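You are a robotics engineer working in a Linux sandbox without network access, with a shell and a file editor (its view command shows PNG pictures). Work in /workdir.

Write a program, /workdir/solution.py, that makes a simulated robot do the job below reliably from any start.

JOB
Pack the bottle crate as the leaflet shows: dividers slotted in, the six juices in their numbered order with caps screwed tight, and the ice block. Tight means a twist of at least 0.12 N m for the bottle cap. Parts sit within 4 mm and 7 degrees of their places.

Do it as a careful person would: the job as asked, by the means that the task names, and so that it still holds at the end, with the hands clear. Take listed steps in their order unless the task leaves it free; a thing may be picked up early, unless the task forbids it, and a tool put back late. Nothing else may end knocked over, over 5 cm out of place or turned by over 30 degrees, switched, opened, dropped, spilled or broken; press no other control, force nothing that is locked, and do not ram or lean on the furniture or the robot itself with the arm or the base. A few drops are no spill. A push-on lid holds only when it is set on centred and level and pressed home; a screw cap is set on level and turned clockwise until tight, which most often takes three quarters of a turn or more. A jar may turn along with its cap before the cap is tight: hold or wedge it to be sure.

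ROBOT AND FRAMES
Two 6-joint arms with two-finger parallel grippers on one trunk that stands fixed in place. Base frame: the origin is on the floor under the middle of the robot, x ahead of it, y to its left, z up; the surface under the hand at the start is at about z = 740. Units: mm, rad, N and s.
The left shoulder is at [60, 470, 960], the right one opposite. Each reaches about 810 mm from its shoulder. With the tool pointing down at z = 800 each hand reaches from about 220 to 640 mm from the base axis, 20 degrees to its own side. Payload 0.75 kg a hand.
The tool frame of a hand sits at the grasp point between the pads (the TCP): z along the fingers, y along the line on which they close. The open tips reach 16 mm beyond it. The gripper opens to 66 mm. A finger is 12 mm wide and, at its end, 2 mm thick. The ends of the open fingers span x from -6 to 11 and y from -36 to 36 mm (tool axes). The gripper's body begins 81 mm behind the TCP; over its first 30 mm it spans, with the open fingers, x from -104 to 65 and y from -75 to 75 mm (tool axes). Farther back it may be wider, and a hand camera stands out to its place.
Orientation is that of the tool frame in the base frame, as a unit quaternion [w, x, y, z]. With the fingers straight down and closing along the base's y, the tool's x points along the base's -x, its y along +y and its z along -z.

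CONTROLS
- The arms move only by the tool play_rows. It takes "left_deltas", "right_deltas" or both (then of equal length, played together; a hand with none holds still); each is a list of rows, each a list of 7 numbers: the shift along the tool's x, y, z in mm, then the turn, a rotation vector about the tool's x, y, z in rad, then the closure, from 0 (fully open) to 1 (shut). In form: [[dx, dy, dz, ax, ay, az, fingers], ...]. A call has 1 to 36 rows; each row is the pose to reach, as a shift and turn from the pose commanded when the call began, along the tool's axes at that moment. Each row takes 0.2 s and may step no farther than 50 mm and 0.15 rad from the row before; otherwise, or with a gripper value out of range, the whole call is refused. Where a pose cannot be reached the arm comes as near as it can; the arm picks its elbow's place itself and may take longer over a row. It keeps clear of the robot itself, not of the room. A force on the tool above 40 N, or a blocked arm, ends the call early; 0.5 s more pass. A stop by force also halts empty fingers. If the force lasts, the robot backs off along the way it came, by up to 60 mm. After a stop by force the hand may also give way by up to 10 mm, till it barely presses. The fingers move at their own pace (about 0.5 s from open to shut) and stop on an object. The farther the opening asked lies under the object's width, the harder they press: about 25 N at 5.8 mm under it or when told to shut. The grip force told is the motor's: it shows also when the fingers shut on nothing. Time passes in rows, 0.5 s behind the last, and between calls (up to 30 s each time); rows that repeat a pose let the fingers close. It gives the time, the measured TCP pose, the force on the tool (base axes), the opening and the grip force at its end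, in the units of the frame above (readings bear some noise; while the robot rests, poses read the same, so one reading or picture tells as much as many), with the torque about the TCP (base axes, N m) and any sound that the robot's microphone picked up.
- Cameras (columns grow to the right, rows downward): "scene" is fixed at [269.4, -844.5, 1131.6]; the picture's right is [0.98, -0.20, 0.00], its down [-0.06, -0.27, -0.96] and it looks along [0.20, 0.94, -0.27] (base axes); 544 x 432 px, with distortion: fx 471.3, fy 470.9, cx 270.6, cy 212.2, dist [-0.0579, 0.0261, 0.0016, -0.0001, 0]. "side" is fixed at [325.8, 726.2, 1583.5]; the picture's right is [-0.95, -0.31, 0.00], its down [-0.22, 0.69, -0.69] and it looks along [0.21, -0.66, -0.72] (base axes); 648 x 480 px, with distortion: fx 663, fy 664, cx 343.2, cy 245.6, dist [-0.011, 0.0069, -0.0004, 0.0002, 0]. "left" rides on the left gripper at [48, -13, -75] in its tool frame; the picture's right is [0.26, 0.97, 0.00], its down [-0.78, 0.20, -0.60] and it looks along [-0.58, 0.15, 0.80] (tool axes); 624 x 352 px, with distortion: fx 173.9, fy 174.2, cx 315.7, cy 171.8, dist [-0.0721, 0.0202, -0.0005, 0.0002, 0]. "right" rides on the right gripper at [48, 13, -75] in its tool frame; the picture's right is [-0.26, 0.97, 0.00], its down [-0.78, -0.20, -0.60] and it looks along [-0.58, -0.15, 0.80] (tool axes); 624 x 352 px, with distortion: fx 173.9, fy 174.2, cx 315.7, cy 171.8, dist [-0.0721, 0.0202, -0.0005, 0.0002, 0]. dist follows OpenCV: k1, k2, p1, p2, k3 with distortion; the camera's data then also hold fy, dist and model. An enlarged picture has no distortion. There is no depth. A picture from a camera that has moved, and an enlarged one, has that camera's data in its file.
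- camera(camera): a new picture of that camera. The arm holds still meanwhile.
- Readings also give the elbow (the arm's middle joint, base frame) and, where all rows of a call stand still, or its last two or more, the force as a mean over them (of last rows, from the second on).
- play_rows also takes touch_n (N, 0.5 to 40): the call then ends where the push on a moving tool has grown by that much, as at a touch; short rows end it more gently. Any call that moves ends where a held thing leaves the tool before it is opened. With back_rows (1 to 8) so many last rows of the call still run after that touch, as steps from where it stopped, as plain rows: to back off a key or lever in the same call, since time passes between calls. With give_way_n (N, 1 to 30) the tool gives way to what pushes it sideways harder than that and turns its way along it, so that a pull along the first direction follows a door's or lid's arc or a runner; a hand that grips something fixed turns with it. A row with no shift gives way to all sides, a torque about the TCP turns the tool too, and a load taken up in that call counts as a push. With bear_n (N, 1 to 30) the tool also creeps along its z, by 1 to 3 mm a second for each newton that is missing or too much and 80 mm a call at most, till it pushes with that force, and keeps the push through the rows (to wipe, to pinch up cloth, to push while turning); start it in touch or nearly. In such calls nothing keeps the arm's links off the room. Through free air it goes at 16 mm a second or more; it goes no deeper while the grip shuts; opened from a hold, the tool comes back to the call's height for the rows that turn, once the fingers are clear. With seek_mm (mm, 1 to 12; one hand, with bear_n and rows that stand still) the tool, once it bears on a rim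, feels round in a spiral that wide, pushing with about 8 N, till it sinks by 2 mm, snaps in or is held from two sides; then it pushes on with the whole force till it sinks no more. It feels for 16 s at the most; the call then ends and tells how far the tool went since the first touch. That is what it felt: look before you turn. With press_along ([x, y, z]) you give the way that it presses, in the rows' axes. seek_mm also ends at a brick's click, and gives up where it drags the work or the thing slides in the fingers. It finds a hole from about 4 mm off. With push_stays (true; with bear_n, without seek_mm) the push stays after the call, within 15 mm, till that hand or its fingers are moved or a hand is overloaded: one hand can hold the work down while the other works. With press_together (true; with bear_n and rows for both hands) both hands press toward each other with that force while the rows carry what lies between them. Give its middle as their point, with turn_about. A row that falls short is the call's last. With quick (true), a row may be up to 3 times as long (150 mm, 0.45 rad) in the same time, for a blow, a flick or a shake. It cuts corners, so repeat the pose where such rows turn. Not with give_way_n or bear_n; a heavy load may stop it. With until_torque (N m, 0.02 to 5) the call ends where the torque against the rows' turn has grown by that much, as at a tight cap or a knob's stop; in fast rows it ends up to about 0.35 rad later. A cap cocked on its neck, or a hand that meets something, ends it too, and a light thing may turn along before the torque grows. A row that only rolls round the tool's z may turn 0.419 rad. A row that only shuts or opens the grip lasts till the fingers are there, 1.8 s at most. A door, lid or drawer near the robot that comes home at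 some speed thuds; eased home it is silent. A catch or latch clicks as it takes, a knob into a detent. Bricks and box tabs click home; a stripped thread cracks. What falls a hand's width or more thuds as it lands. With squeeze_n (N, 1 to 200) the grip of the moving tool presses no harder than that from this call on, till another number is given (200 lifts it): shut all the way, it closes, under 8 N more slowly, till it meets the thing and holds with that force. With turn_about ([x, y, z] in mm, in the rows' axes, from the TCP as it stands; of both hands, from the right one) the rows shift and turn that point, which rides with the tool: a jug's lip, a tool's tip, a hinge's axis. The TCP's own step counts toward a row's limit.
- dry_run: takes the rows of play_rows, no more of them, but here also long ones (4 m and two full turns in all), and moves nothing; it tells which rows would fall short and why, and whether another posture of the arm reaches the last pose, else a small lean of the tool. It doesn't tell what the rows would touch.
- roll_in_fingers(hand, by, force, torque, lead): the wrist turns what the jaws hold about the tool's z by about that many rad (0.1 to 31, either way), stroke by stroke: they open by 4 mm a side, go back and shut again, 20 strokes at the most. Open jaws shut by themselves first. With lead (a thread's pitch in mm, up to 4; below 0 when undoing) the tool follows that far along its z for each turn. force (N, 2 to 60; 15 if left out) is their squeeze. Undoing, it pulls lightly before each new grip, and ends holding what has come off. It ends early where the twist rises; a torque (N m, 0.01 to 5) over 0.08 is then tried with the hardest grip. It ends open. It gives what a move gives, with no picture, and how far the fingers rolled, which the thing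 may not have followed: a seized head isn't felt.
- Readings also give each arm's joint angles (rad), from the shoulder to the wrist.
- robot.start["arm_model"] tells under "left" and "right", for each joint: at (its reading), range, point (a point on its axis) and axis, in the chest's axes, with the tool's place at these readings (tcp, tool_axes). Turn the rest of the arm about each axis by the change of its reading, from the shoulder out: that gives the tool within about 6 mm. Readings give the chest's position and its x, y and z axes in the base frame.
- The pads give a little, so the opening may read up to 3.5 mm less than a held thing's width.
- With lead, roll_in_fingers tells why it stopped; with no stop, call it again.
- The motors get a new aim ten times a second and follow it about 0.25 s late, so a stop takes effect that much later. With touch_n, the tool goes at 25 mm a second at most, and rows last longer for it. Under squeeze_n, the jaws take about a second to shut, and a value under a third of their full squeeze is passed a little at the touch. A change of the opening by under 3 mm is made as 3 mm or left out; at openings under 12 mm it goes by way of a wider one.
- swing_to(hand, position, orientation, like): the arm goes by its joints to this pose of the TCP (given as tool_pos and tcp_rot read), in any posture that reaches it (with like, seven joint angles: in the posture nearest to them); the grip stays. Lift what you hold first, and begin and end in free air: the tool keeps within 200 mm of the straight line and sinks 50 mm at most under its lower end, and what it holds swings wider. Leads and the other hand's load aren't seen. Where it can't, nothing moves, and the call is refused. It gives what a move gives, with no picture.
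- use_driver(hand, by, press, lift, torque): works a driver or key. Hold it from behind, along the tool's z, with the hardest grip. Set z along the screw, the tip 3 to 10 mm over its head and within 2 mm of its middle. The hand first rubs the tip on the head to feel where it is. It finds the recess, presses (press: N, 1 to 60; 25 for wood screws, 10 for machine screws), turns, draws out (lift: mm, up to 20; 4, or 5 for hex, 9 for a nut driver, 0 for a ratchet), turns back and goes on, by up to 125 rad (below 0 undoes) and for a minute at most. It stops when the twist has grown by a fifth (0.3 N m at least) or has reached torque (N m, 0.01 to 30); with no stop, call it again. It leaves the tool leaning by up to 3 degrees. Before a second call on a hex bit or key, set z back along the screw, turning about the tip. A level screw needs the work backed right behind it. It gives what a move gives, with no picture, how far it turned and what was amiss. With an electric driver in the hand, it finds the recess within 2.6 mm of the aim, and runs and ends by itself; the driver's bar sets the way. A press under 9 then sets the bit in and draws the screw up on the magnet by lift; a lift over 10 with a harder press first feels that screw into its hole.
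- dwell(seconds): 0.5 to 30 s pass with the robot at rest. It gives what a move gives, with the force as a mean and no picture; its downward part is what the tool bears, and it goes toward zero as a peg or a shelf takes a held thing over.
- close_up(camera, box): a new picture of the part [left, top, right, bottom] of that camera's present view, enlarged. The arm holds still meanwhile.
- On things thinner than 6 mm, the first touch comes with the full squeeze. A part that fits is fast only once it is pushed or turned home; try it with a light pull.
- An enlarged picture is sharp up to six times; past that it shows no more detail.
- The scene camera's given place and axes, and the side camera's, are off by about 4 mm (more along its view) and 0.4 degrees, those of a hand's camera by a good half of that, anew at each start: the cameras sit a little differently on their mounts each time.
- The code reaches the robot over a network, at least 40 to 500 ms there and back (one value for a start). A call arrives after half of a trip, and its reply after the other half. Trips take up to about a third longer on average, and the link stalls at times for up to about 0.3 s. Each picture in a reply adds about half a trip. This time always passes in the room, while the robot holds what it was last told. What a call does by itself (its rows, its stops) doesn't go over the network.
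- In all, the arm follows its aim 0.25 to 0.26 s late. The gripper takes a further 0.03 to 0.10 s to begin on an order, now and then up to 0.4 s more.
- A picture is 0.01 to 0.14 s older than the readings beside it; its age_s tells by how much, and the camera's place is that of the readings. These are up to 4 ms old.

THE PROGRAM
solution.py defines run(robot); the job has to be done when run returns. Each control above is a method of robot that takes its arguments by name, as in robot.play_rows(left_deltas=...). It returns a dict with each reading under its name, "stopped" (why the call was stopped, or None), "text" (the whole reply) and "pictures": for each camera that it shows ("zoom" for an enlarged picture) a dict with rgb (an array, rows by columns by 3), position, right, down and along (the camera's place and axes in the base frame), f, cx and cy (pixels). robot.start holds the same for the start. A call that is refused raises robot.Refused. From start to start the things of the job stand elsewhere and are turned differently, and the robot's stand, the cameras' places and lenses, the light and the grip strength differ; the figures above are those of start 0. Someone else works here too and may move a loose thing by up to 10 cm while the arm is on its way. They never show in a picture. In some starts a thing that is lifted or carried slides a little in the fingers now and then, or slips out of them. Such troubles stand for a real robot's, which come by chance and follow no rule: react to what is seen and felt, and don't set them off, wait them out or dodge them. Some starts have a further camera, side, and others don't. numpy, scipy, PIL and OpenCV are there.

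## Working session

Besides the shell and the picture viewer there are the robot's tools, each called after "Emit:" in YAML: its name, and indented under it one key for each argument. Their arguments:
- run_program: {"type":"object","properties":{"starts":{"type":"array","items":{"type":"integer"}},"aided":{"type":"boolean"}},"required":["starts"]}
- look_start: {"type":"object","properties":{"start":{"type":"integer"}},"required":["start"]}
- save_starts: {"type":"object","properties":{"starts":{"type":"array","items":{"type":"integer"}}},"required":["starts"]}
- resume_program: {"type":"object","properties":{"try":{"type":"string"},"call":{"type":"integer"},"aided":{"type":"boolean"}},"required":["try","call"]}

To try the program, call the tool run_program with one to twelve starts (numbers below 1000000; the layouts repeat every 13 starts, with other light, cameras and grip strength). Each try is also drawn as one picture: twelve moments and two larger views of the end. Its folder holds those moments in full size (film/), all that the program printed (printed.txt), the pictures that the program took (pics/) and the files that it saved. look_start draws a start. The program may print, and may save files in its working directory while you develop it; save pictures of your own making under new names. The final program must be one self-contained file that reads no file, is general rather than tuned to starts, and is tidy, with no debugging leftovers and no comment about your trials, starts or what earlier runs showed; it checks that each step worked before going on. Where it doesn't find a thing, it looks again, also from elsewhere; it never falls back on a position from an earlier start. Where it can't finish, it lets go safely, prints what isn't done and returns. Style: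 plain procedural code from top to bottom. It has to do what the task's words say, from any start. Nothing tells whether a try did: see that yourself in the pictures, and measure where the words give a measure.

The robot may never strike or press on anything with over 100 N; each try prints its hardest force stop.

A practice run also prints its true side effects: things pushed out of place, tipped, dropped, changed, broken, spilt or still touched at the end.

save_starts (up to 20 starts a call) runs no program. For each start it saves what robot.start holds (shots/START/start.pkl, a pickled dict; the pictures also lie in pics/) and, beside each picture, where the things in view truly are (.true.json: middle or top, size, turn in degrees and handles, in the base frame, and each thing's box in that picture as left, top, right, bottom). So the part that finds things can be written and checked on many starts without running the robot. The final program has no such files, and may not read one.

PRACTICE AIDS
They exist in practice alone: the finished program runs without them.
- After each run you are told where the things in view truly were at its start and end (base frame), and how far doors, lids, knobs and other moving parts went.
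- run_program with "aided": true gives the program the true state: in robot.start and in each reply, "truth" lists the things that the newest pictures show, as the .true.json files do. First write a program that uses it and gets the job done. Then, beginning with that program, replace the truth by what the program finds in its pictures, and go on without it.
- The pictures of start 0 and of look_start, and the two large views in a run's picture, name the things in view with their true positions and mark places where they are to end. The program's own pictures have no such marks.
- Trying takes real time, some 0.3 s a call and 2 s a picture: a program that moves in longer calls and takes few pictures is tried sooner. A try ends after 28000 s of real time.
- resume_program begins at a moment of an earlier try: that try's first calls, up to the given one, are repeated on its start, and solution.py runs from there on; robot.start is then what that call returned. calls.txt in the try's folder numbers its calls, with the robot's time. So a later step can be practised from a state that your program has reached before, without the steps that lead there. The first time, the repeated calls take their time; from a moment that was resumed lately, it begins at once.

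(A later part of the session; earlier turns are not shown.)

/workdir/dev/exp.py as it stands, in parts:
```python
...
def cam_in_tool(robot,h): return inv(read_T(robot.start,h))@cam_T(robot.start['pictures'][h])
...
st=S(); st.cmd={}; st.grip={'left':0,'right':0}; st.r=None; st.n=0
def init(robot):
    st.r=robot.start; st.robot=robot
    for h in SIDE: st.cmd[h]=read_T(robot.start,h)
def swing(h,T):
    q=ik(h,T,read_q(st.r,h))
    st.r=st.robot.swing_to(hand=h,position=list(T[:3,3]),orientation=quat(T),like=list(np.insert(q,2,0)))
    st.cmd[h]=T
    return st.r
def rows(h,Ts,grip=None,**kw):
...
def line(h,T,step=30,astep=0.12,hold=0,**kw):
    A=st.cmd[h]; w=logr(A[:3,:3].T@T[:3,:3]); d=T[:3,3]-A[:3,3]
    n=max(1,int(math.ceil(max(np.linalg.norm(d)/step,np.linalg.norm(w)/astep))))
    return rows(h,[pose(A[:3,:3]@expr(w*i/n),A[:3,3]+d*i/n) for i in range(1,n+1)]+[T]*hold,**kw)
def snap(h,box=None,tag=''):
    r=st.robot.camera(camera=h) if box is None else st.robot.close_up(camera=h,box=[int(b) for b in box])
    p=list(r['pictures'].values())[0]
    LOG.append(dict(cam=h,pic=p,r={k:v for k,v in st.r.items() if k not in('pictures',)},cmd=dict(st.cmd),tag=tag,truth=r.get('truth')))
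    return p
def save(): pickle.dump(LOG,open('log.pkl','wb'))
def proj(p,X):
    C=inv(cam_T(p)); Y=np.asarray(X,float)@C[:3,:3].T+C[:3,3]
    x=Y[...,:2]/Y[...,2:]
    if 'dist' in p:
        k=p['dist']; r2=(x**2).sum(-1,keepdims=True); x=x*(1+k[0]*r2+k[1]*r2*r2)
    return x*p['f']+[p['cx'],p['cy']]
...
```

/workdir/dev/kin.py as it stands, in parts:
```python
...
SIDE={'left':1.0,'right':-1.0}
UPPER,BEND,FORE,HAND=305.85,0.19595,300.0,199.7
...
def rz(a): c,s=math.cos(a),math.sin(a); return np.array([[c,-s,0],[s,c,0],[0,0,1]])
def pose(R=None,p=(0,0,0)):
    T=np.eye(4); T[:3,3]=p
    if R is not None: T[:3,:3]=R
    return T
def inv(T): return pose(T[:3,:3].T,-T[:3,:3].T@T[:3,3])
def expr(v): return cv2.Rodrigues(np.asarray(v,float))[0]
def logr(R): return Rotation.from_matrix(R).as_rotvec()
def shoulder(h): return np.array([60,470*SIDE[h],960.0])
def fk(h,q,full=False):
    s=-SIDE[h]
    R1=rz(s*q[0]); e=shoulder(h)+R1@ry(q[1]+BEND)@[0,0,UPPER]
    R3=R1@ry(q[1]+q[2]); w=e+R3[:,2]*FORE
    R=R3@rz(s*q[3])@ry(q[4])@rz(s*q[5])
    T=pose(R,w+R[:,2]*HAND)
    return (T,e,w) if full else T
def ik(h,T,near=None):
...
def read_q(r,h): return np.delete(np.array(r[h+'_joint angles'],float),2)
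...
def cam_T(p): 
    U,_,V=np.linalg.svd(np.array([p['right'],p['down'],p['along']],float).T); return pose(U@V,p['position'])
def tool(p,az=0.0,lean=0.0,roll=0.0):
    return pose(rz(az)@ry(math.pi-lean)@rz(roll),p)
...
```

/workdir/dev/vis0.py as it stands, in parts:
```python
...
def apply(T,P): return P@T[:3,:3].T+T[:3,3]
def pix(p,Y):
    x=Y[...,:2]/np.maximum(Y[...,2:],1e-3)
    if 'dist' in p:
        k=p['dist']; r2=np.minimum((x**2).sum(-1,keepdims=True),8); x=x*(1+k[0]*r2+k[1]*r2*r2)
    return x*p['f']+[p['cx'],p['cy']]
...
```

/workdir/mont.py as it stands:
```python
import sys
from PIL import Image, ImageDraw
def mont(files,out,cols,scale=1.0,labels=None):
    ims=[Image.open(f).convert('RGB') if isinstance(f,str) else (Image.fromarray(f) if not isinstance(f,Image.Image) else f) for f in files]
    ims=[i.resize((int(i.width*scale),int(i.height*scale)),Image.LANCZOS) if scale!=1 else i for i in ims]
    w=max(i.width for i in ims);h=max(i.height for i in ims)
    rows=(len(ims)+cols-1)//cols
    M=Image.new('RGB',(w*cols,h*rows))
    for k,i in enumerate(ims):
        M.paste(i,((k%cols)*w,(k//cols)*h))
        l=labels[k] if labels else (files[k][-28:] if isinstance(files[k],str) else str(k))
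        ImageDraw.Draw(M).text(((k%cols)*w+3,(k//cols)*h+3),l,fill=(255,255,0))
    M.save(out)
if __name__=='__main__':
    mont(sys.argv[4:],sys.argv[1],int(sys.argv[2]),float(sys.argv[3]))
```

View /workdir/m.png

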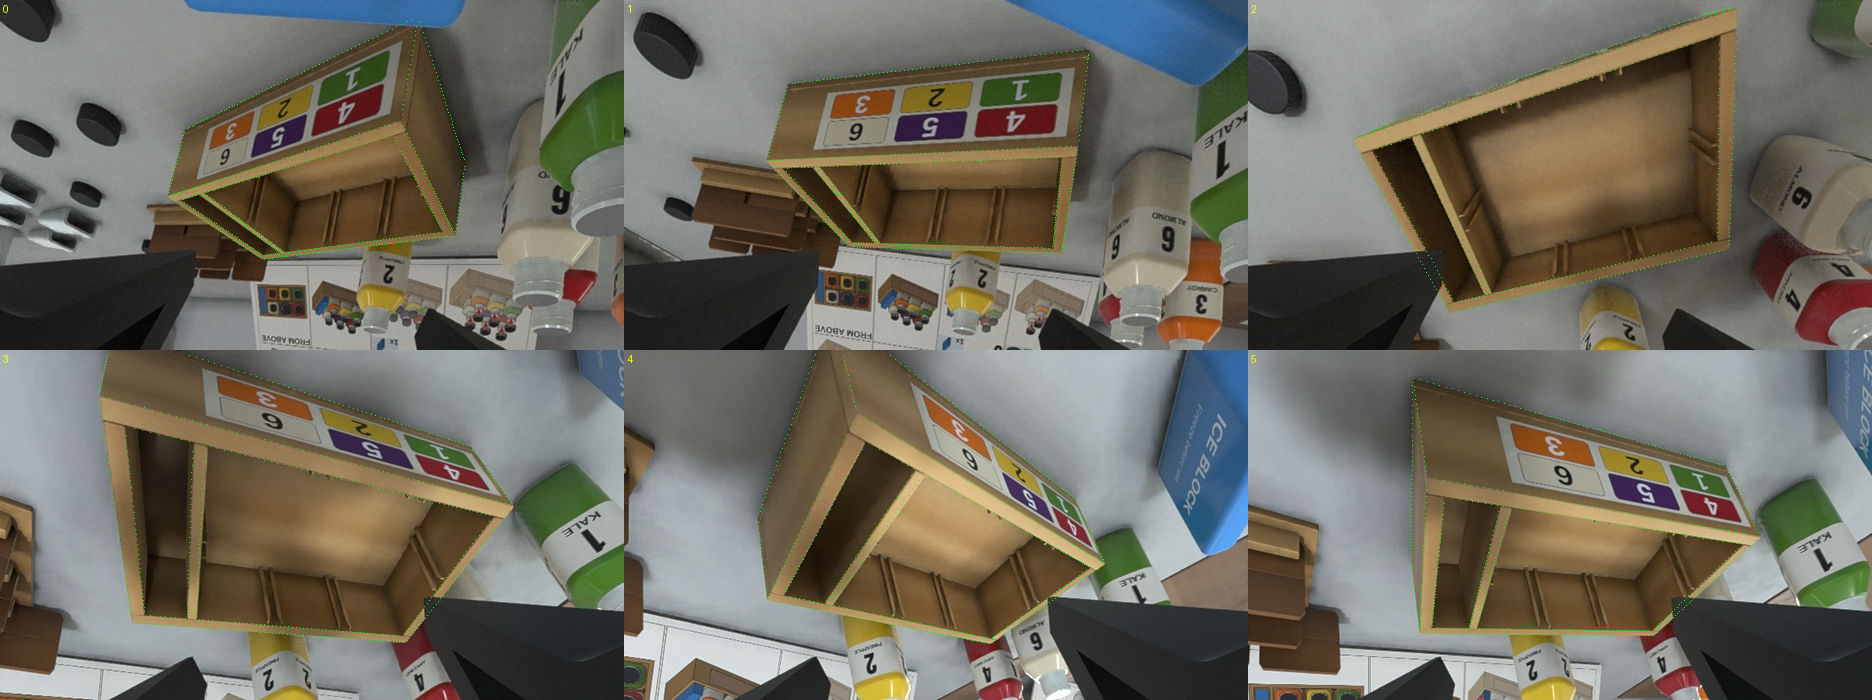

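```bash
cd /workdir/dev && cat > fit2.py <<'E'
from vis0 import *
from scipy.optimize import least_squares
np.set_printoptions(precision=2,suppress=True,linewidth=170)
def se(x): return pose(expr(x[3:]/1000),x[:3])
def grav(h,q):
    T,e,w=fk(h,q,True); s=shoulder(h); out=np.zeros(6)
    def U(q):
        T,e,w=fk(h,q,True); return 0.8*e[2]*0.6+0.8*(e[2]+w[2])/2+0.9*(w+T[:3,2]*70)[2]
    return np.array([(U(q+d)-U(q-d))/2e-4 for d in np.eye(6)*1e-4])*9.81e-3
for run in ('004_start0','004_start13'):
  A=pickle.load(open(run+'.pkl','rb'))
  for h in SIDE:
    L=[a for a in A if a['h']==h]
    for a in L: a['g']=grav(h,a['q'])
    for name,use in (('off',[0]),('off+cam',[0,2]),('off+base+cam',[0,1,2]),('off+cam+sag',[0,2,3]),('all',[0,1,2,3]),('all+gain',[0,1,2,3,4]),('all+lash',[0,1,2,3,5])):
        def res(x,pr=True):
            X=np.zeros((6,6));X[use]=x.reshape(-1,6);r=[]
            for a in L:
                q=ik(h,a['Tr'],a['q']); q=a['q'] if q is None else q
                lash=np.tanh((ik(h,a['cmd'],q)-q)/0.002)
                B=pose(None,shoulder(h))@se(X[1])@pose(None,-shoulder(h))
                T=B@fk(h,q+(X[0]+X[3]*a['g']+X[4]*q+X[5]*lash)/1000)@a['C']@se(X[2])
                E=inv(T)@a['Ct']; r+=list(E[:3,3])+list(logr(E[:3,:3])*250)
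            return np.r_[r,x*0.003] if pr else np.array(r).reshape(-1,6)
        s=least_squares(res,np.zeros(6*len(use)));r=res(s.x,False)
        print(run,h,name,'rms',r.std(0),'' if name not in('off+cam','all') else '\n'+str(s.x.reshape(-1,6)))
E
time python3 fit2.py
```

```text
004_start0 left off rms [1.85 1.55 0.75 1.28 1.27 0.9 ] 
004_start0 left off+cam rms [1.69 1.42 0.58 1.14 1.1  0.85] 
[[ -0.41   2.88  -5.41   3.12   3.8  135.97]
 [  6.66   1.38  -2.89  -1.04 -78.3  113.45]]
004_start0 left off+base+cam rms [1.42 0.89 0.5  1.1  1.05 0.6 ] 
004_start0 left off+cam+sag rms [1.72 1.34 0.48 1.1  1.09 0.89] 
004_start0 left all rms [1.43 0.85 0.47 1.01 1.02 0.58] 
[[ -4.89   8.61   5.24  -2.12  -0.48 -58.27]
 [ -5.55  -4.     5.57  -3.71   6.86   5.22]
 [ -1.77  -0.8   -1.19  -3.08  31.2  -36.08]
 [  0.     0.01   4.04  -6.31 -18.22   0.  ]]
004_start0 left all+gain rms [1.44 0.91 0.35 0.9  0.99 0.61] 
004_start0 left all+lash rms [1.44 0.85 0.47 1.02 1.01 0.56] 
004_start0 right off rms [1.76 1.09 0.75 0.51 0.8  0.49] 
004_start0 right off+cam rms [1.05 0.55 0.43 0.51 0.8  0.46] 
[[-19.85  -0.02  -1.44  57.84   3.52  71.08]
 [ -1.15   2.29  -4.52  -2.66  25.95 -31.61]]
004_start0 right off+base+cam rms [0.87 0.4  0.37 0.43 0.63 0.35] 
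004_start0 right off+cam+sag rms [1.02 0.53 0.42 0.49 0.81 0.47] 
004_start0 right all rms [0.84 0.39 0.35 0.42 0.64 0.36] 
[[ -5.89  -5.18 -13.36  56.09   3.95 -39.35]
 [  4.24  -3.12  -0.39   1.22   0.83  -6.  ]
 [  5.46   2.19  -4.58  -4.29 -47.02  59.99]
 [  0.    -0.45  -3.38   0.8    3.63   0.  ]]
004_start0 right all+gain rms [0.85 0.41 0.31 0.4  0.62 0.34] 
004_start0 right all+lash rms [0.85 0.37 0.33 0.44 0.63 0.35] 
004_start13 left off rms [1.74 1.53 1.14 1.42 1.53 1.38] 
004_start13 left off+cam rms [1.84 1.38 0.53 1.03 1.17 1.05] 
[[  -0.13    3.55   -5.44    2.47    4.38 -234.11]
 [ -13.78    3.88   -2.08   -4.82  147.74 -190.74]]
004_start13 left off+base+cam rms [1.49 0.92 0.51 0.91 1.07 0.69] 
004_start13 left off+cam+sag rms [1.86 1.33 0.5  1.   1.11 1.08] 
004_start13 left all rms [1.53 0.91 0.52 0.85 0.98 0.64] 
[[  -5.32    9.49   -5.49   -2.81   -0.95 -224.56]
 [  -5.37   -4.99    6.51   -4.8     5.36    5.51]
 [ -11.92    1.08   -0.1    -8.24  134.79 -176.32]
 [  -0.      0.01    0.28  -12.25  -17.84    0.  ]]
004_start13 left all+gain rms [1.51 0.95 0.48 0.8  0.95 0.68] 
004_start13 left all+lash rms [1.44 0.91 0.52 0.82 0.97 0.68] 
004_start13 right off rms [2.23 1.07 0.94 0.88 1.07 0.69] 
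004_start13 right off+cam rms [0.99 0.59 0.49 0.76 0.87 0.44] 
[[ -19.87    0.82   -2.19   58.6     3.43  209.49]
 [ -10.27    1.4    -4.57    7.3   109.6  -142.98]]
004_start13 right off+base+cam rms [0.9  0.37 0.47 0.43 0.72 0.32] 
004_start13 right off+cam+sag rms [0.96 0.6  0.45 0.72 0.86 0.46] 
004_start13 right all rms [0.89 0.4  0.42 0.41 0.72 0.33] 
[[ -5.85  -5.07  -7.28  56.34   4.69  54.23]
 [  4.54  -3.31  -1.04   1.63   1.61  -5.46]
 [ -1.09   0.49  -5.62   5.83   9.74 -15.11]
 [ -0.    -0.49  -1.51   2.95   4.58   0.  ]]
004_start13 right all+gain rms [0.89 0.41 0.4  0.42 0.69 0.32] 
004_start13 right all+lash rms [0.9  0.38 0.44 0.41 0.67 0.34] 
real	1m4.249s
user	1m4.182s
sys	0m0.148s
```

```bash
cd /workdir/dev && cat > fit3.py <<'E'
from vis0 import *
np.set_printoptions(precision=1,suppress=True,linewidth=170)
exec(open('fit2.py').read().split('for run')[0].split('def se')[1].split('\n',1)[1])
A=pickle.load(open('004_start0.pkl','rb'))
for h in SIDE:
    L=[a for a in A if a['h']==h];prev=None
    for a in L[:16]:
        qc=ik(h,a['cmd'],a['q'])
        if prev is not None: print(h[0],'err',(a['q']-qc)*1000,'move',(qc-prev)*10,'g',grav(h,a['q']))
        prev=qc
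E
python3 fit3.py
```

```text
l err [ 3.2 10.1 10.7 -7.7  2.6  6.1] move [ -0.7   8.8 -15.8   5.2  13.8 -18.9] g [ 0.  -9.1 -3.9  0.  -0.1  0. ]
l err [  1.1  30.2  -0.5 -12.4   6.9   1.4] move [-1.6 -5.  10.3  4.8 -8.8  4.8] g [ 0.  -6.5 -3.6  0.2 -0.2  0. ]
l err [-2.  15.7 -1.   0.9  9.5 -5.3] move [  1.4   6.7 -12.8  -4.6  10.1  10.2] g [ 0.  -9.7 -3.8  0.1 -0.   0. ]
l err [ 0.3 36.8  1.4  2.2  4.2  0.6] move [ 3.4 -3.1  7.1 -6.4 -4.6 12.9] g [ 0.  -8.5 -3.7 -0.3 -0.   0. ]
l err [ 4.  26.5  0.6 -5.1  3.8  6.1] move [ -1.   -5.7   6.7   1.6  -4.8 -10.6] g [ 0.  -5.3 -3.8 -0.1 -0.3  0. ]
l err [ 0.6  8.4 11.7  4.8  0.6 -3.6] move [-0.4  5.5 -9.7  2.   7.7  4.9] g [ 0.  -8.4 -3.9 -0.1 -0.1  0. ]
l err [ 2.8 29.2  5.1 -5.8 -0.3 -4. ] move [ -5.7  -2.6   6.7   9.1  -4.3 -28.3] g [ 0.  -6.9 -3.7  0.3 -0.   0. ]
l err [-2.1 22.5  1.7  2.4  3.   3.4] move [  7.9  -3.    5.2  14.1 -16.1   3.4] g [ 0.  -4.9 -3.5 -0.2  0.   0. ]
l err [ 1.6  5.6 17.4 -1.6 -3.9 -6.9] move [ -6.2   4.5  -9.3 -17.4  18.5   9. ] g [ 0.  -7.9 -3.9  0.2 -0.1  0. ]
l err [ 0.4 11.   7.3  3.4  3.2 -5.7] move [ 3.   2.1 -4.2 -4.4  2.6 11.1] g [ 0.  -8.9 -3.9 -0.  -0.1  0. ]
l err [ 1.6 11.4  8.1 -4.3  1.8  1.7] move [ -0.6   0.5  -0.2   0.9  -0.2 -11.1] g [ 0.  -9.1 -3.9  0.  -0.1  0. ]
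l err [-0.3 11.6  8.6 -1.7  1.7 -0.4] move [ 0.2  2.4 -3.4 -0.3  1.7  6.6] g [ 0.  -9.8 -3.8  0.  -0.   0. ]
l err [ 0.3 36.2  0.1  8.8  2.7 -4.8] move [ 4.3 -4.6  8.4 -6.3 -3.8  7.5] g [ 0.  -8.1 -3.8 -0.3  0.   0. ]
l err [ 0.8 22.7  3.8 -4.6  4.2  7.5] move [-4.1 -4.7  6.9  5.9 -7.6 -6. ] g [ 0.  -5.3 -3.8 -0.  -0.3  0. ]
l err [ 1.6  2.4 15.7 -4.  -6.3  2. ] move [-3.1  0.8 -0.2  7.8  1.4 -1.4] g [ 0.  -5.6 -3.6  0.2 -0.1  0. ]
r err [-3.2 33.1  1.3 10.3  4.5 -8.6] move [ 1.2 -2.4  5.8 -5.9 -5.3 21.2] g [ 0.  -7.6 -3.8 -0.1 -0.4  0. ]
r err [  3.9  -9.4  48.5  -4.5 -23.8   7.5] move [ -0.5   6.5 -13.4   4.1  10.1 -17.8] g [  0.  -10.2  -4.1  -0.1  -0.3   0. ]
r err [ 3.5 42.4 -2.8  2.   7.7 -3.7] move [ 2.2 -2.9  4.5 -3.8 -0.8  0.6] g [ 0.  -9.5 -4.  -0.3 -0.2  0. ]
r err [ 5.  33.   2.1 -2.3  7.5 -1.3] move [-0.3 -3.8  8.6 -3.4 -6.9  8.7] g [ 0.  -7.5 -3.8 -0.2 -0.2  0. ]
r err [-0.4  7.2 12.3 -0.3  5.1  1.4] move [-2.   2.4 -4.8  7.4  2.1 -5.6] g [ 0.  -8.9 -4.1 -0.  -0.4  0. ]
r err [-0.4  6.  19.6  2.6 -5.7 -0.9] move [ 1.5  3.  -7.  -2.5  6.2  1.1] g [ 0.  -9.9 -4.  -0.2 -0.2  0. ]
r err [ 1.1 36.3  5.3 -3.9  1.5  0.6] move [-3.  -4.   7.6  6.2 -5.2 -0. ] g [ 0.  -8.5 -4.1  0.1 -0.3  0. ]
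r err [-1.4 13.3  4.4 -0.6  8.1 -0.2] move [ 1.8  3.5 -6.3 -4.2  3.9 -4.1] g [ 0.  -9.8 -4.1 -0.1 -0.3  0. ]
r err [ 0.3  7.6 13.9 10.5 -2.4 -4.5] move [ 2.1  0.2  0.8 -4.4 -0.1  1.7] g [ 0.  -9.9 -4.  -0.3 -0.2  0. ]
r err [ -0.5  37.    1.2 -12.4   4.8   9.5] move [-3.8 -3.   5.8  8.9 -5.2 -9.4] g [ 0.  -8.8 -4.   0.1 -0.3  0. ]
r err [  3.1  35.8   4.7 -10.2  -2.2   4.4] move [ -1.4  -0.3   0.1   2.5   1.4 -14.9] g [ 0.  -8.6 -4.   0.2 -0.2  0. ]
r err [-1.1  7.2 25.4 -3.4 -6.9  0.4] move [ 2.7  4.3 -8.1 -6.3  4.1 21.1] g [  0.  -10.1  -4.1  -0.   -0.3   0. ]
r err [ -2.5  40.9   3.9 -10.7  -3.6   6.7] move [-4.6 -0.6  2.8  9.   0.7 -8.9] g [ 0.  -9.9 -3.9  0.4 -0.   0. ]
r err [-1.3 35.4  2.5  2.   7.5 -3.6] move [ 1.8 -4.3  6.5 -2.  -5.3 -2.4] g [ 0.  -8.3 -3.9  0.3 -0.2  0. ]
r err [ -2.1   3.4  23.8   5.6 -10.3  -3. ] move [ 4.5  2.8 -6.6 -9.9  4.4 27.6] g [ 0.  -9.5 -4.1 -0.2 -0.3  0. ]
```

```bash
cd /workdir/dev && cat >> exp.py <<'E'
import builtins
_f=open('out.txt','w')
def print(*a,**k): builtins.print(*a,**k,file=_f,flush=True)
np.set_printoptions(precision=1,suppress=True,linewidth=170)
def fine_q(r,h):
    q=read_q(r,h);p=np.array(r[h+'_tool_pos']);T=fk(h,q)
    J=np.array([(fk(h,q+d)[:3,3]-T[:3,3])/1e-4 for d in np.eye(6)*1e-4]).T
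    return q+J.T@np.linalg.solve(J@J.T+np.eye(3)*1e4,p-T[:3,3])
E
cat > ../solution.py <<'E'
import sys; sys.path.insert(0,'/workdir/dev')
from exp import *
def run(robot):
    init(robot)
    swing('right',tool([250,-400,1080],0.3))
    h='left'
    for T in (tool([430,200,950],-0.5),):
        swing(h,T); q0=ik(h,T)
        for k in list(range(1,9))+list(range(7,-9,-1))+list(range(-7,1))+[0,0,0]:
            d=np.array([1,-4,2,2,2,2])*k/1000
            rows(h,[fk(h,q0+d)])
            print('t',st.r['t'],'cmd',d*1000,'q',(fine_q(st.r,h)-q0)*1000,'F',st.r[h+'_contact_force'])
        for i in range(3):
            st.r=robot.dwell(seconds=3);print('t',st.r['t'],'q',(fine_q(st.r,h)-q0)*1000,'F',st.r[h+'_contact_force'])
E
```

```text
(no output)
```

Emit:
run_program:
  starts: [0]

```text
start 0: the program ran to its end; ended at 47 s after 40 calls; force stops 0; side effects: none; picture: runs/005_start0/film.png
truly, at the start (base frame, mm): bottle crate middle [534.0, 115.0, 773.0], turned -81.0 degrees; long divider middle [673.0, -109.0, 775.0], turned -97.0 degrees; short divider middle [601.0, -100.0, 775.0], turned -97.0 degrees; short divider middle [637.0, -104.0, 775.0], turned -97.0 degrees; ice block middle [375.0, 202.0, 784.0], turned 69.0 degrees; juice bottle middle [460.0, 304.0, 804.0], turned -113.0 degrees; juice bottle middle [659.0, 149.0, 804.0], turned -120.0 degrees; juice bottle middle [662.0, 376.0, 804.0], turned 92.0 degrees; juice bottle middle [623.0, 304.0, 804.0], turned -6.0 degrees; juice bottle middle [303.0, 249.0, 804.0], turned -87.0 degrees; juice bottle middle [552.0, 287.0, 804.0], turned -13.0 degrees; bottle cap middle [452.0, -168.0, 748.0], turned -1.0 degrees; bottle cap middle [372.0, -19.0, 748.0], turned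 37.0 degrees; bottle cap middle [361.0, 62.0, 748.0], turned 12.0 degrees; bottle cap middle [678.0, -262.0, 748.0], turned -79.0 degrees; bottle cap middle [536.0, -217.0, 748.0], turned 158.0 degrees
truly, at the end (base frame, mm): bottle crate middle [534.0, 115.0, 773.0], turned -81.0 degrees; long divider middle [673.0, -109.0, 775.0], turned -97.0 degrees; short divider middle [601.0, -100.0, 775.0], turned -97.0 degrees; short divider middle [637.0, -104.0, 775.0], turned -97.0 degrees; ice block middle [375.0, 202.0, 784.0], turned 69.0 degrees; juice bottle middle [460.0, 304.0, 804.0], turned -113.0 degrees; juice bottle middle [659.0, 149.0, 804.0], turned -120.0 degrees; juice bottle middle [662.0, 376.0, 804.0], turned 92.0 degrees; juice bottle middle [623.0, 304.0, 804.0], turned -6.0 degrees; juice bottle middle [303.0, 249.0, 804.0], turned -87.0 degrees; juice bottle middle [552.0, 287.0, 804.0], turned -13.0 degrees; bottle cap middle [452.0, -168.0, 748.0], turned -1.0 degrees; bottle cap middle [372.0, -19.0, 748.0], turned 37.0 degrees; bottle cap middle [361.0, 62.0, 748.0], turned 12.0 degrees; bottle cap middle [678.0, -262.0, 748.0], turned -79.0 degrees; bottle cap middle [536.0, -217.0, 748.0], turned 158.0 degrees
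```

```bash
cd /workdir; cat runs/005_start0/out.txt
```

```text
t 4.2 cmd [ 1. -4.  2.  2.  2.  2.] q [-0.6  3.6  4.7 -0.1 -0.8  2.6] F [0.3, -0.5, 1.2]
t 5.0 cmd [ 2. -8.  4.  4.  4.  4.] q [ 0.1  3.9  5.2  0.2 -0.6  2.6] F [3.0, -1.5, 1.3]
t 6.0 cmd [  3. -12.   6.   6.   6.   6.] q [ 0.   3.9 10.4  2.2  1.5  2.6] F [1.2, -1.8, -0.4]
t 6.9 cmd [  4. -16.   8.   8.   8.   8.] q [ 2.   3.4 10.5  2.2  4.9  2.6] F [2.5, -1.9, -0.4]
t 7.8 cmd [  5. -20.  10.  10.  10.  10.] q [ 4.   3.8 11.   2.2  5.6  3.6] F [3.9, -2.2, 0.7]
t 8.7 cmd [  6. -24.  12.  12.  12.  12.] q [ 3.6  2.3 16.8  9.   6.4 10.6] F [5.5, -4.6, -0.5]
t 9.6 cmd [  7. -28.  14.  14.  14.  14.] q [ 5.6  2.6 16.8  9.4  8.2 12.6] F [5.1, -3.4, -0.6]
t 10.5 cmd [  8. -32.  16.  16.  16.  16.] q [ 5.7  1.8 17.3 15.6 19.  12.6] F [1.9, -1.6, -1.8]
t 11.4 cmd [  7. -28.  14.  14.  14.  14.] q [ 6.   1.  17.8 15.7 16.8 12.6] F [3.6, -3.3, 0.0]
t 12.3 cmd [  6. -24.  12.  12.  12.  12.] q [ 4.5  1.1 17.6 16.  15.6 12.6] F [2.1, -0.7, 0.5]
t 13.4 cmd [  5. -20.  10.  10.  10.  10.] q [ 4.9  1.5 17.5 10.1  9.3  9.6] F [0.4, -1.3, 0.1]
t 14.3 cmd [  4. -16.   8.   8.   8.   8.] q [ 4.8  1.4 17.3 10.1  9.2  9.6] F [-2.1, 1.2, -1.4]
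t 15.3 cmd [  3. -12.   6.   6.   6.   6.] q [ 3.6  1.3 17.1 10.   9.1  9.6] F [-3.7, 1.8, -0.4]
t 16.2 cmd [ 2. -8.  4.  4.  4.  4.] q [ 2.7  0.5 16.9  8.6  6.4  0.6] F [-1.5, -0.3, 0.6]
t 17.1 cmd [ 1. -4.  2.  2.  2.  2.] q [ 0.9  1.1 15.9  8.7  4.8 -1.4] F [-3.7, 2.0, -0.1]
t 18.0 cmd [0. 0. 0. 0. 0. 0.] q [-0.5  3.3 15.8 -0.  -0.3 -3.4] F [-3.2, 2.4, 0.7]
t 18.9 cmd [-1.  4. -2. -2. -2. -2.] q [-0.3  6.2 15.4  0.  -2.6 -3.4] F [-3.4, 3.4, -0.5]
t 19.8 cmd [-2.  8. -4. -4. -4. -4.] q [-0.5 10.9 14.1 -0.1 -4.7 -3.4] F [-5.2, 3.4, 0.1]
t 20.9 cmd [-3. 12. -6. -6. -6. -6.] q [-3.3 16.8 10.7 -2.9 -7.1 -4.4] F [-5.3, 3.2, -0.9]
t 21.8 cmd [-4. 16. -8. -8. -8. -8.] q [-3.3 20.2  6.9 -7.  -6.  -6.4] F [-4.7, 3.9, -1.6]
t 22.6 cmd [ -5.  20. -10. -10. -10. -10.] q [-5.3 25.2  6.  -6.9 -7.2 -8.4] F [-5.8, 3.1, -0.6]
t 23.7 cmd [ -6.  24. -12. -12. -12. -12.] q [ -6.   29.7   2.9  -9.3 -13.2 -15.4] F [-4.3, 3.6, -1.3]
t 24.6 cmd [ -7.  28. -14. -14. -14. -14.] q [ -5.7  37.   -3.8 -12.1 -11.1 -15.4] F [-4.3, 2.2, -1.3]
t 25.5 cmd [ -8.  32. -16. -16. -16. -16.] q [ -5.9  39.8  -5.9 -12.2 -11.2 -15.4] F [-4.4, 3.8, -1.2]
t 26.4 cmd [ -7.  28. -14. -14. -14. -14.] q [ -6.   40.   -6.5 -12.3 -10.9 -15.4] F [-4.1, 2.8, -1.4]
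t 27.3 cmd [ -6.  24. -12. -12. -12. -12.] q [ -6.   40.2  -7.3 -12.3  -9.6 -15.4] F [-0.4, 0.6, -0.5]
t 28.2 cmd [ -5.  20. -10. -10. -10. -10.] q [ -5.   40.4  -7.6 -11.9  -8.  -11.4] F [0.2, -0.1, -0.3]
t 29.3 cmd [-4. 16. -8. -8. -8. -8.] q [ -3.3  40.1  -7.  -12.   -4.3 -11.4] F [1.3, -0.3, -0.9]
t 30.2 cmd [-3. 12. -6. -6. -6. -6.] q [ -3.3  40.   -5.1  -9.   -6.6 -11.4] F [5.5, -4.3, -0.5]
t 31.1 cmd [-2.  8. -4. -4. -4. -4.] q [-3.9 39.1 -2.6 -5.2 -6.8 -4.4] F [6.7, -4.1, -0.4]
t 32.0 cmd [-1.  4. -2. -2. -2. -2.] q [-2.1 35.5  1.5 -4.9 -7.2 -3.4] F [7.2, -3.2, -0.4]
t 32.9 cmd [0. 0. 0. 0. 0. 0.] q [-1.9 31.5  1.5 -2.8 -4.2 -3.4] F [5.4, -4.0, -0.5]
t 33.8 cmd [0. 0. 0. 0. 0. 0.] q [-1.7 30.7  2.3 -2.7 -3.7 -3.4] F [6.0, -3.8, -1.3]
t 34.7 cmd [0. 0. 0. 0. 0. 0.] q [-1.7 29.9  3.2 -2.7 -4.1 -3.4] F [5.8, -3.5, -0.6]
t 35.6 cmd [0. 0. 0. 0. 0. 0.] q [-1.6 29.8  3.4 -2.7 -3.9 -3.4] F [4.8, -4.0, -1.0]
t 39.3 q [-1.  27.9  5.3 -2.2 -4.  -3.4] F [4.8, -2.7, -0.4]
t 43.0 q [-0.8 26.7  5.4 -2.2 -2.4 -3.4] F [3.4, -2.4, -0.7]
t 46.7 q [-0.7 24.7  6.5 -2.1 -3.  -3.4] F [3.0, -2.7, -0.3]
```

```bash
cd /workdir/dev && cat >> exp.py <<'E'
OFF={'left':np.array([-0.4,2.9,-5.4,3.1,3.8,0])/1000,'right':np.array([-19.85,0,-1.44,57.84,3.52,35])/1000}
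st.load={'left':0,'right':0}
def torque(h,q):
    T,e,w=fk(h,q,True);s=shoulder(h);u=(w-s)[:2];u/=np.linalg.norm(u)
    r=lambda p,o:float((p-o)[:2]@u)
    c=w+T[:3,2]*70;t=T[:3,3];m=st.load[h]
    return 9.81e-3*np.array([.88*r(e,s)+.4*r(w,s)+.9*r(c,s)+m*r(t,s),.4*r(w,e)+.9*r(c,e)+m*r(t,e)])
def band(h,q):
    g=torque(h,q)
    mid=np.array([0,2.55*g[0],2.1*g[1],0,1.5,0]); half=np.array([1.5,1.5*g[0],1.6*g[1],3,3,2.5])
    return mid/1000,half/1000
def trueT(h): return fk(h,fine_q(st.r,h)+OFF[h])
def follow(h,Ts,grip=None,**kw):
    q=fine_q(st.r,h);qc=ik(h,st.cmd[h],q);mid,half=band(h,q)
    s=np.clip((qc-q+mid)/half,-1,1);out=[]
    for T in Ts:
        qn=ik(h,T,q+OFF[h])-OFF[h];s=np.clip(s+(qn-q)/0.0015,-1,1);q=qn
        mid,half=band(h,q);c=q-mid+s*half;c[2]=max(c[2],BEND+0.1);out.append(fk(h,c))
    return rows(h,out,grip=grip,**kw)
def go(h,T,step=25,**kw):
    A=trueT(h);w=logr(A[:3,:3].T@T[:3,:3]); d=T[:3,3]-A[:3,3]
    n=max(1,int(math.ceil(max(np.linalg.norm(d)/step,np.linalg.norm(w)/0.1))))
    return follow(h,[pose(A[:3,:3]@expr(w*i/n),A[:3,3]+d*i/n) for i in range(1,n+1)],**kw)
def jump(h,T):
    q=ik(h,T,read_q(st.r,h))-OFF[h]; swing(h,fk(h,q-band(h,q)[0]))
def say(h,T,tag=''):
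    A=trueT(h);r=st.r;print(tag,'t',r['t'],'err',A[:3,3]-T[:3,3],np.degrees(logr(A[:3,:3]@T[:3,:3].T)),'dq',(fine_q(r,h)+OFF[h]-ik(h,T,read_q(r,h)))*1000,'F',r[h+'_contact_force'],'w',r[h+'_width'],'g',r[h+'_grip_force'])
def up(T,z): return pose(None,[0,0,z])@T
def mv(T,v): return pose(None,v)@T
E
cat > ../solution.py <<'E'
import sys; sys.path.insert(0,'/workdir/dev')
from exp import *
def run(robot):
    init(robot)
    h='right'
    T=tool([560,-110,757],0.5,0.6)
    jump(h,up(T,120));say(h,up(T,120));go(h,T,grip=1);say(h,T)
    for i in range(2): go(h,T);say(h,T)
    T2=mv(T,[45,0,0]);go(h,T2,step=5,touch_n=10);say(h,T2,'push rack')
    snap('scene',[335,240,430,316])
    go(h,T);go(h,up(T,120));jump(h,tool([300,-300,1000],0.3))
    h='left'
    W=pose(rz(math.radians(-81)),[534,115,740])
    T=W@tool([0,-58,58],0,0)
    jump(h,up(T,120));say(h,up(T,120));go(h,up(T,40),grip=0.5);say(h,up(T,40));go(h,T);say(h,T);go(h,T);say(h,T)
    rows(h,[st.cmd[h]]*2,grip=1);say(h,T,'grip')
    snap('scene',[200,150,400,310])
    go(h,up(T,30));say(h,up(T,30),'lift')
    snap('scene',[200,150,400,310])
    T=mv(T,[-55,-40,0]);go(h,up(T,30));say(h,up(T,30));go(h,T);say(h,T)
    rows(h,[st.cmd[h]]*2,grip=0.5);go(h,up(T,150))
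    jump(h,tool([330,150,1050],-0.3))
    rows(h,[st.cmd[h]]*2,grip=0)
    for roll in (0,1.57):
        jump(h,tool([400,-20,950],-0.2,0,roll))
        p=robot.start['pictures']['scene'];u=proj(p,[400,-20,1040])
        snap('scene',[u[0]-110,u[1]-88,u[0]+110,u[1]+88],'hand')
    save()
E
```

```text
(no output)
```

Emit:
run_program:
  starts: [0]

```text
start 0: the program crashed; ended at 32 s after 23 calls; force stops 0; side effects: none; picture: runs/006_start0/film.png
truly, at the start (base frame, mm): bottle crate middle [534.0, 115.0, 773.0], turned -81.0 degrees; long divider middle [673.0, -109.0, 775.0], turned -97.0 degrees; short divider middle [601.0, -100.0, 775.0], turned -97.0 degrees; short divider middle [637.0, -104.0, 775.0], turned -97.0 degrees; ice block middle [375.0, 202.0, 784.0], turned 69.0 degrees; juice bottle middle [460.0, 304.0, 804.0], turned -113.0 degrees; juice bottle middle [659.0, 149.0, 804.0], turned -120.0 degrees; juice bottle middle [662.0, 376.0, 804.0], turned 92.0 degrees; juice bottle middle [623.0, 304.0, 804.0], turned -6.0 degrees; juice bottle middle [303.0, 249.0, 804.0], turned -87.0 degrees; juice bottle middle [552.0, 287.0, 804.0], turned -13.0 degrees; bottle cap middle [452.0, -168.0, 748.0], turned -1.0 degrees; bottle cap middle [372.0, -19.0, 748.0], turned 37.0 degrees; bottle cap middle [361.0, 62.0, 748.0], turned 12.0 degrees; bottle cap middle [678.0, -262.0, 748.0], turned -79.0 degrees; bottle cap middle [536.0, -217.0, 748.0], turned 158.0 degrees
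truly, at the end (base frame, mm): bottle crate middle [479.0, 71.0, 773.0], turned -85.0 degrees; long divider middle [679.0, -108.0, 775.0], turned -97.0 degrees; short divider middle [607.0, -99.0, 775.0], turned -97.0 degrees; short divider middle [643.0, -103.0, 775.0], turned -97.0 degrees; ice block middle [375.0, 202.0, 784.0], turned 69.0 degrees; juice bottle middle [460.0, 304.0, 804.0], turned -113.0 degrees; juice bottle middle [659.0, 149.0, 804.0], turned -120.0 degrees; juice bottle middle [662.0, 376.0, 804.0], turned 92.0 degrees; juice bottle middle [623.0, 304.0, 804.0], turned -6.0 degrees; juice bottle middle [303.0, 249.0, 804.0], turned -87.0 degrees; juice bottle middle [552.0, 287.0, 804.0], turned -13.0 degrees; bottle cap middle [452.0, -168.0, 748.0], turned -1.0 degrees; bottle cap middle [372.0, -19.0, 748.0], turned 37.0 degrees; bottle cap middle [361.0, 62.0, 748.0], turned 12.0 degrees; bottle cap middle [678.0, -262.0, 748.0], turned -79.0 degrees; bottle cap middle [536.0, -217.0, 748.0], turned 158.0 degrees
Traceback (most recent call last):
  File "solution.py", line 25, in run
    jump(h,tool([400,-20,950],-0.2,0,roll))
    ~~~~^^^^^^^^^^^^^^^^^^^^^^^^^^^^^^^^^^^
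  File "/workdir/dev/exp.py", line 78, in jump
    q=ik(h,T,read_q(st.r,h))-OFF[h]; swing(h,fk(h,q-band(h,q)[0]))
      ~~~~~~~~~~~~~~~~~~~~~~^~~~~~~
TypeError: unsupported operand type(s) for -: 'NoneType' and 'float'
```

```bash
cd /workdir; cat runs/006_start0/out.txt; python3 mont.py m.png 3 1 runs/006_start0/pics/*zoom.png
```

```text
 t 1.8 err [-1.9  0.5  7.6] [ 0.4 -0.2 -0.3] dq [  3.2 -17.6   7.6  -3.1   3.2  11.3] F [-2.9, -1.4, 2.2] w 66.0 g 0.0
 t 3.9 err [0.1 1.  1.1] [-0.  -0.   0.2] dq [ 0.9 -0.6 -3.4  5.3  3.6 -7.5] F [-3.9, -2.9, 3.0] w 0.0 g 19.7
 t 4.8 err [0.7 1.3 1.4] [ 0.2 -0.1  0.2] dq [ -0.   -0.6  -3.1   9.2  -1.2 -10.5] F [-0.3, 0.0, 1.3] w 0.0 g 19.1
 t 5.8 err [0.1 0.8 0.5] [ 0.1 -0.2  0.3] dq [-0.1 -0.6  1.1  5.2 -5.6 -9.5] F [2.3, 1.5, 6.1] w 0.0 g 19.5
stopped: stopped in row 7 (right hand): the force on the tool changed by as much as was asked; the commanded pose now lies on the row's line, as far along as the tool got
push rack t 8.0 err [-23.3   3.3   0.3] [-0.1 -0.4  0.7] dq [ 29.4 -58.8 125.4 -62.6 -67.6  73.4] F [6.4, 4.3, -0.3] w 0.0 g 18.8
 t 14.7 err [-1.5  1.1  6.4] [-0.1 -0.3  0.1] dq [  0.9 -17.3  10.4  -1.8   1.4   2.6] F [-7.3, 6.7, -1.6] w 66.0 g 0.0
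 t 16.2 err [ 1.  -0.1  2.8] [-0.4 -0.5  0.1] dq [-1.1 -9.1  7.8  0.2 -9.6  0.6] F [1.5, -1.2, 2.1] w 33.0 g 0.1
 t 17.3 err [ 1.3 -0.4  2.8] [-0.4 -0.4  0.1] dq [-1.1 -7.3  4.4  0.2 -7.3  0.6] F [2.3, -1.0, 1.2] w 33.0 g 0.0
 t 18.2 err [0.1 0.5 0.6] [-0.  -0.   0.1] dq [-0.9 -3.1  3.8  0.3 -1.7  0.6] F [-6.7, 5.5, 2.1] w 33.0 g 0.0
grip t 19.7 err [0.1 0.6 0.7] [-0.   0.   0.3] dq [-1.  -2.4  2.2  0.3  0.3  4.6] F [-6.3, 4.4, 1.1] w 8.8 g 25.0
lift t 21.1 err [-2.   1.7 -8.9] [ 0.5  0.6 -0. ] dq [ 0.1 12.6  7.  -0.  -5.5 -0.4] F [1.4, -0.9, -7.6] w 8.4 g 24.9
 t 22.7 err [-3.1 -0.7 -7.8] [ 0.8  0.7 -0.5] dq [ 5.1 18.8 -8.5  0.1  7.6 -2.9] F [7.3, -8.3, -5.6] w 8.4 g 25.0
 t 23.6 err [-0.2 -0.6  0.7] [0.  0.  0.1] dq [ 0.8  0.5 -3.5  0.4  3.5  2.1] F [-1.4, 1.3, 4.7] w 8.4 g 25.1
```

View /workdir/m.png

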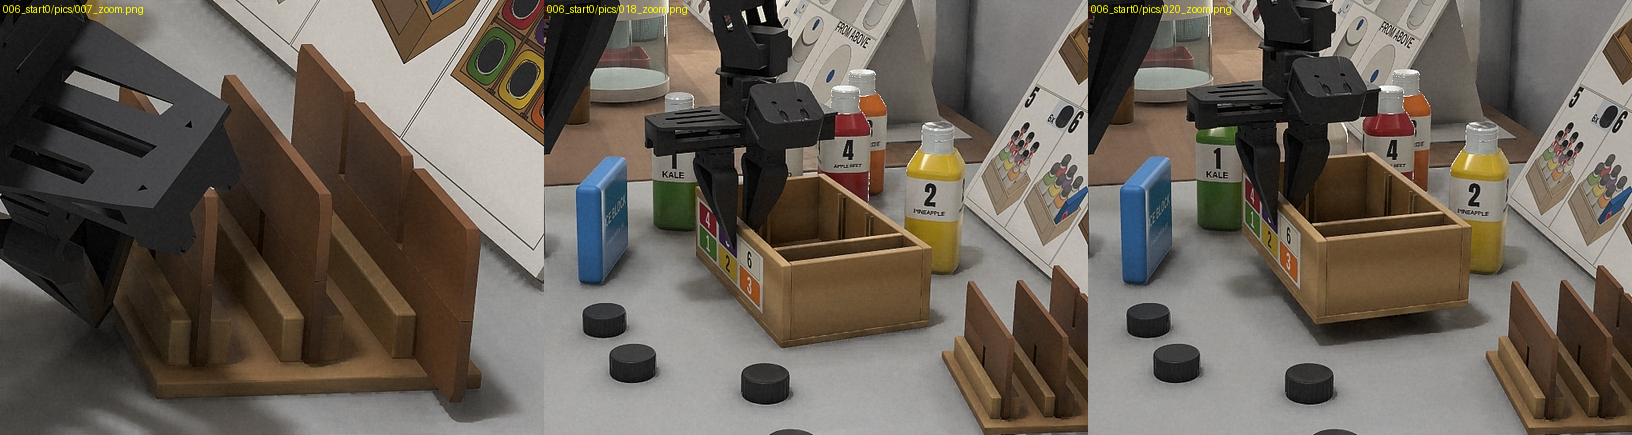

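View /workdir/runs/006_start0/film.png

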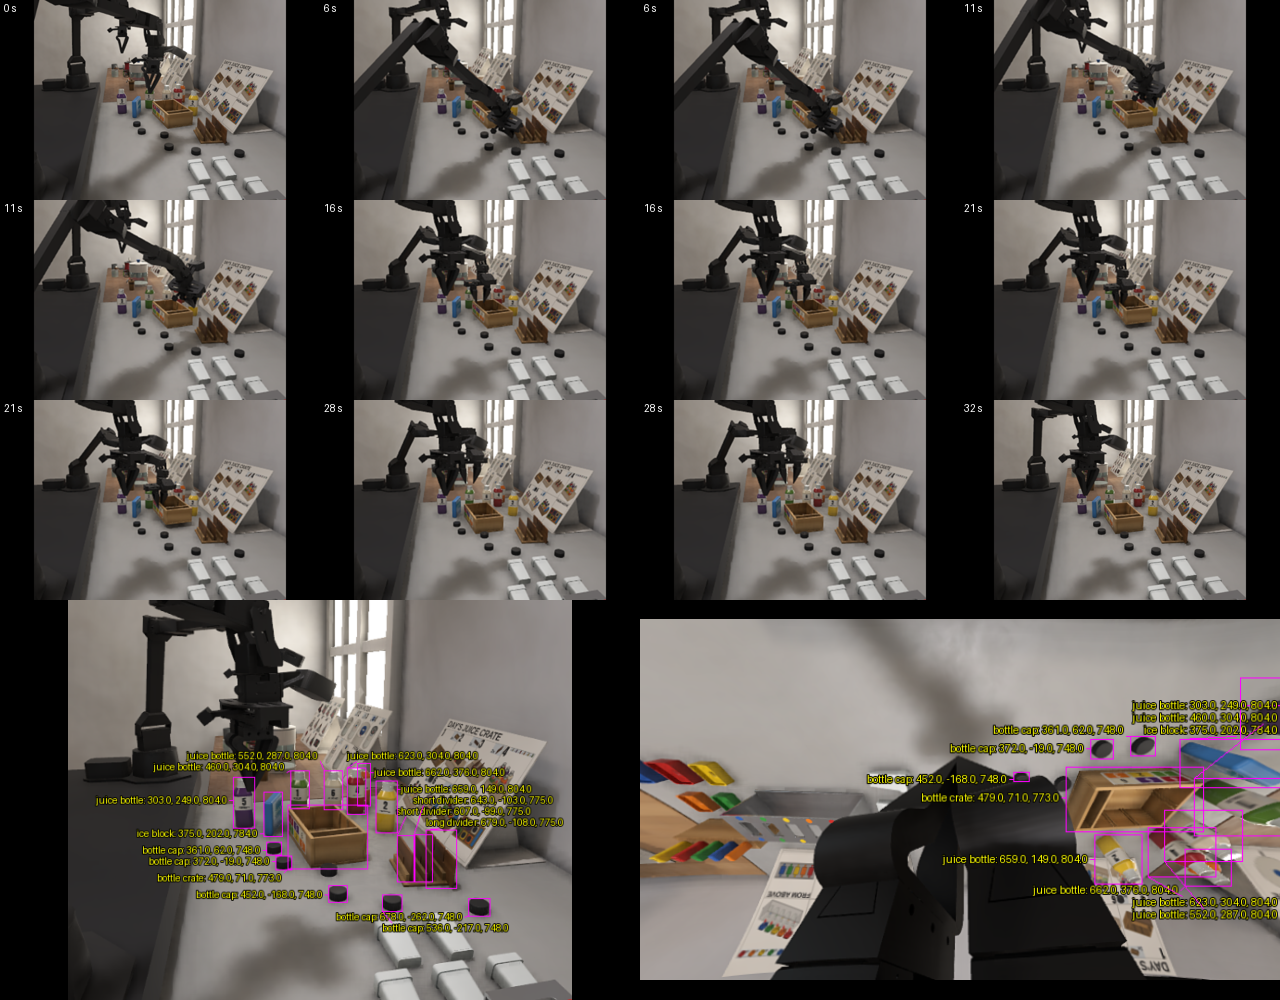

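```bash
cd /workdir/dev && cat > ../solution.py <<'E'
import sys; sys.path.insert(0,'/workdir/dev')
from exp import *
def zoomat(cam,X,half):
    p=st.robot.start['pictures'][cam];u=proj(p,X);H,W=p['rgb'].shape[:2]
    r=half*p['f']/np.linalg.norm(np.array(X)-p['position'])
    return snap(cam,[max(0,u[0]-r*W/H),max(0,u[1]-r),min(W,u[0]+r*W/H),min(H,u[1]+r)])
def lookat(h,X,az,lean,dist,half):
    C=cam_in_tool(st.robot,h);R=tool([0,0,0],az,lean);ray=np.array([0,-0.5,1.0]); ray*=dist/np.linalg.norm(ray)
    T=pose(R[:3,:3],X-(R@C@np.append(ray,1))[:3]);print(T[:3,3]);jump(h,T);go(h,T);st.r=st.robot.dwell(seconds=0.5)
    r=half*174/dist*1.15;snap(h,[315-r*1.77,max(0,86-r),315+r*1.77,86+r])
def run(robot):
    init(robot)
    jump('left',tool([300,450,1080],-0.3))
    h='right'
    p=robot.start['pictures']['scene']['position'];X=np.array([400,-200,1030.])
    az=math.atan2(X[1]-p[1],X[0]-p[0])
    for a,g in ((az-math.pi/2,0),(az,0),(az,0.7)):
        T=tool(X,a);jump(h,T);go(h,T,grip=g);go(h,T)
        zoomat('scene',X+[0,0,90],130);zoomat('scene',X+[0,0,35],60)
    rows(h,[st.cmd[h]],grip=0)
    for az,lean in ((0,0),(1.2,0.3),(0.5,0.7)):
        try: lookat(h,np.array([637,-104,780.]),az,lean,260,90)
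        except TypeError: pass
    jump(h,tool([300,-300,1000],0.3))
    for X,half in (([659,149,804],80),([303,249,804],80),([303,249,850],35),([536,-217,748],30),([637,-104,775],80),([375,202,784],70)): zoomat('scene',X,half)
    save()
E
cat > grid.py <<'E'
from vis0 import *
import sys; sys.path.append('..')
from mont import mont
def grid(p,T,ax,r0,r1,step,img=None,lab=2):
    img=p['rgb'].copy() if img is None else img
    M=inv(cam_T(p))@T
    def U(a,b):
        P=np.zeros(3);P[ax[0]]=a;P[ax[1]]=b;return tuple(int(round(v)) for v in pix(p,apply(M,P[None]))[0])
    o=img.copy()
    for a in range(r0[0],r0[1]+1,step):
        cv2.line(o,U(a,r1[0]),U(a,r1[1]),(255,0,0) if a==0 else (0,255,0),1)
        if a%(lab*step)==0:
            for im in(o,img): cv2.putText(im,str(a),U(a,r1[1]),0,0.33,(255,255,0))
    for b in range(r1[0],r1[1]+1,step):
        cv2.line(o,U(r0[0],b),U(r0[1],b),(255,0,0) if b==0 else (0,255,0),1)
        if b%(lab*step)==0:
            for im in(o,img): cv2.putText(im,str(b),U(r0[1],b),0,0.33,(255,255,0))
    return cv2.addWeighted(o,0.4,img,0.6,0)
E
```

```text
(no output)
```

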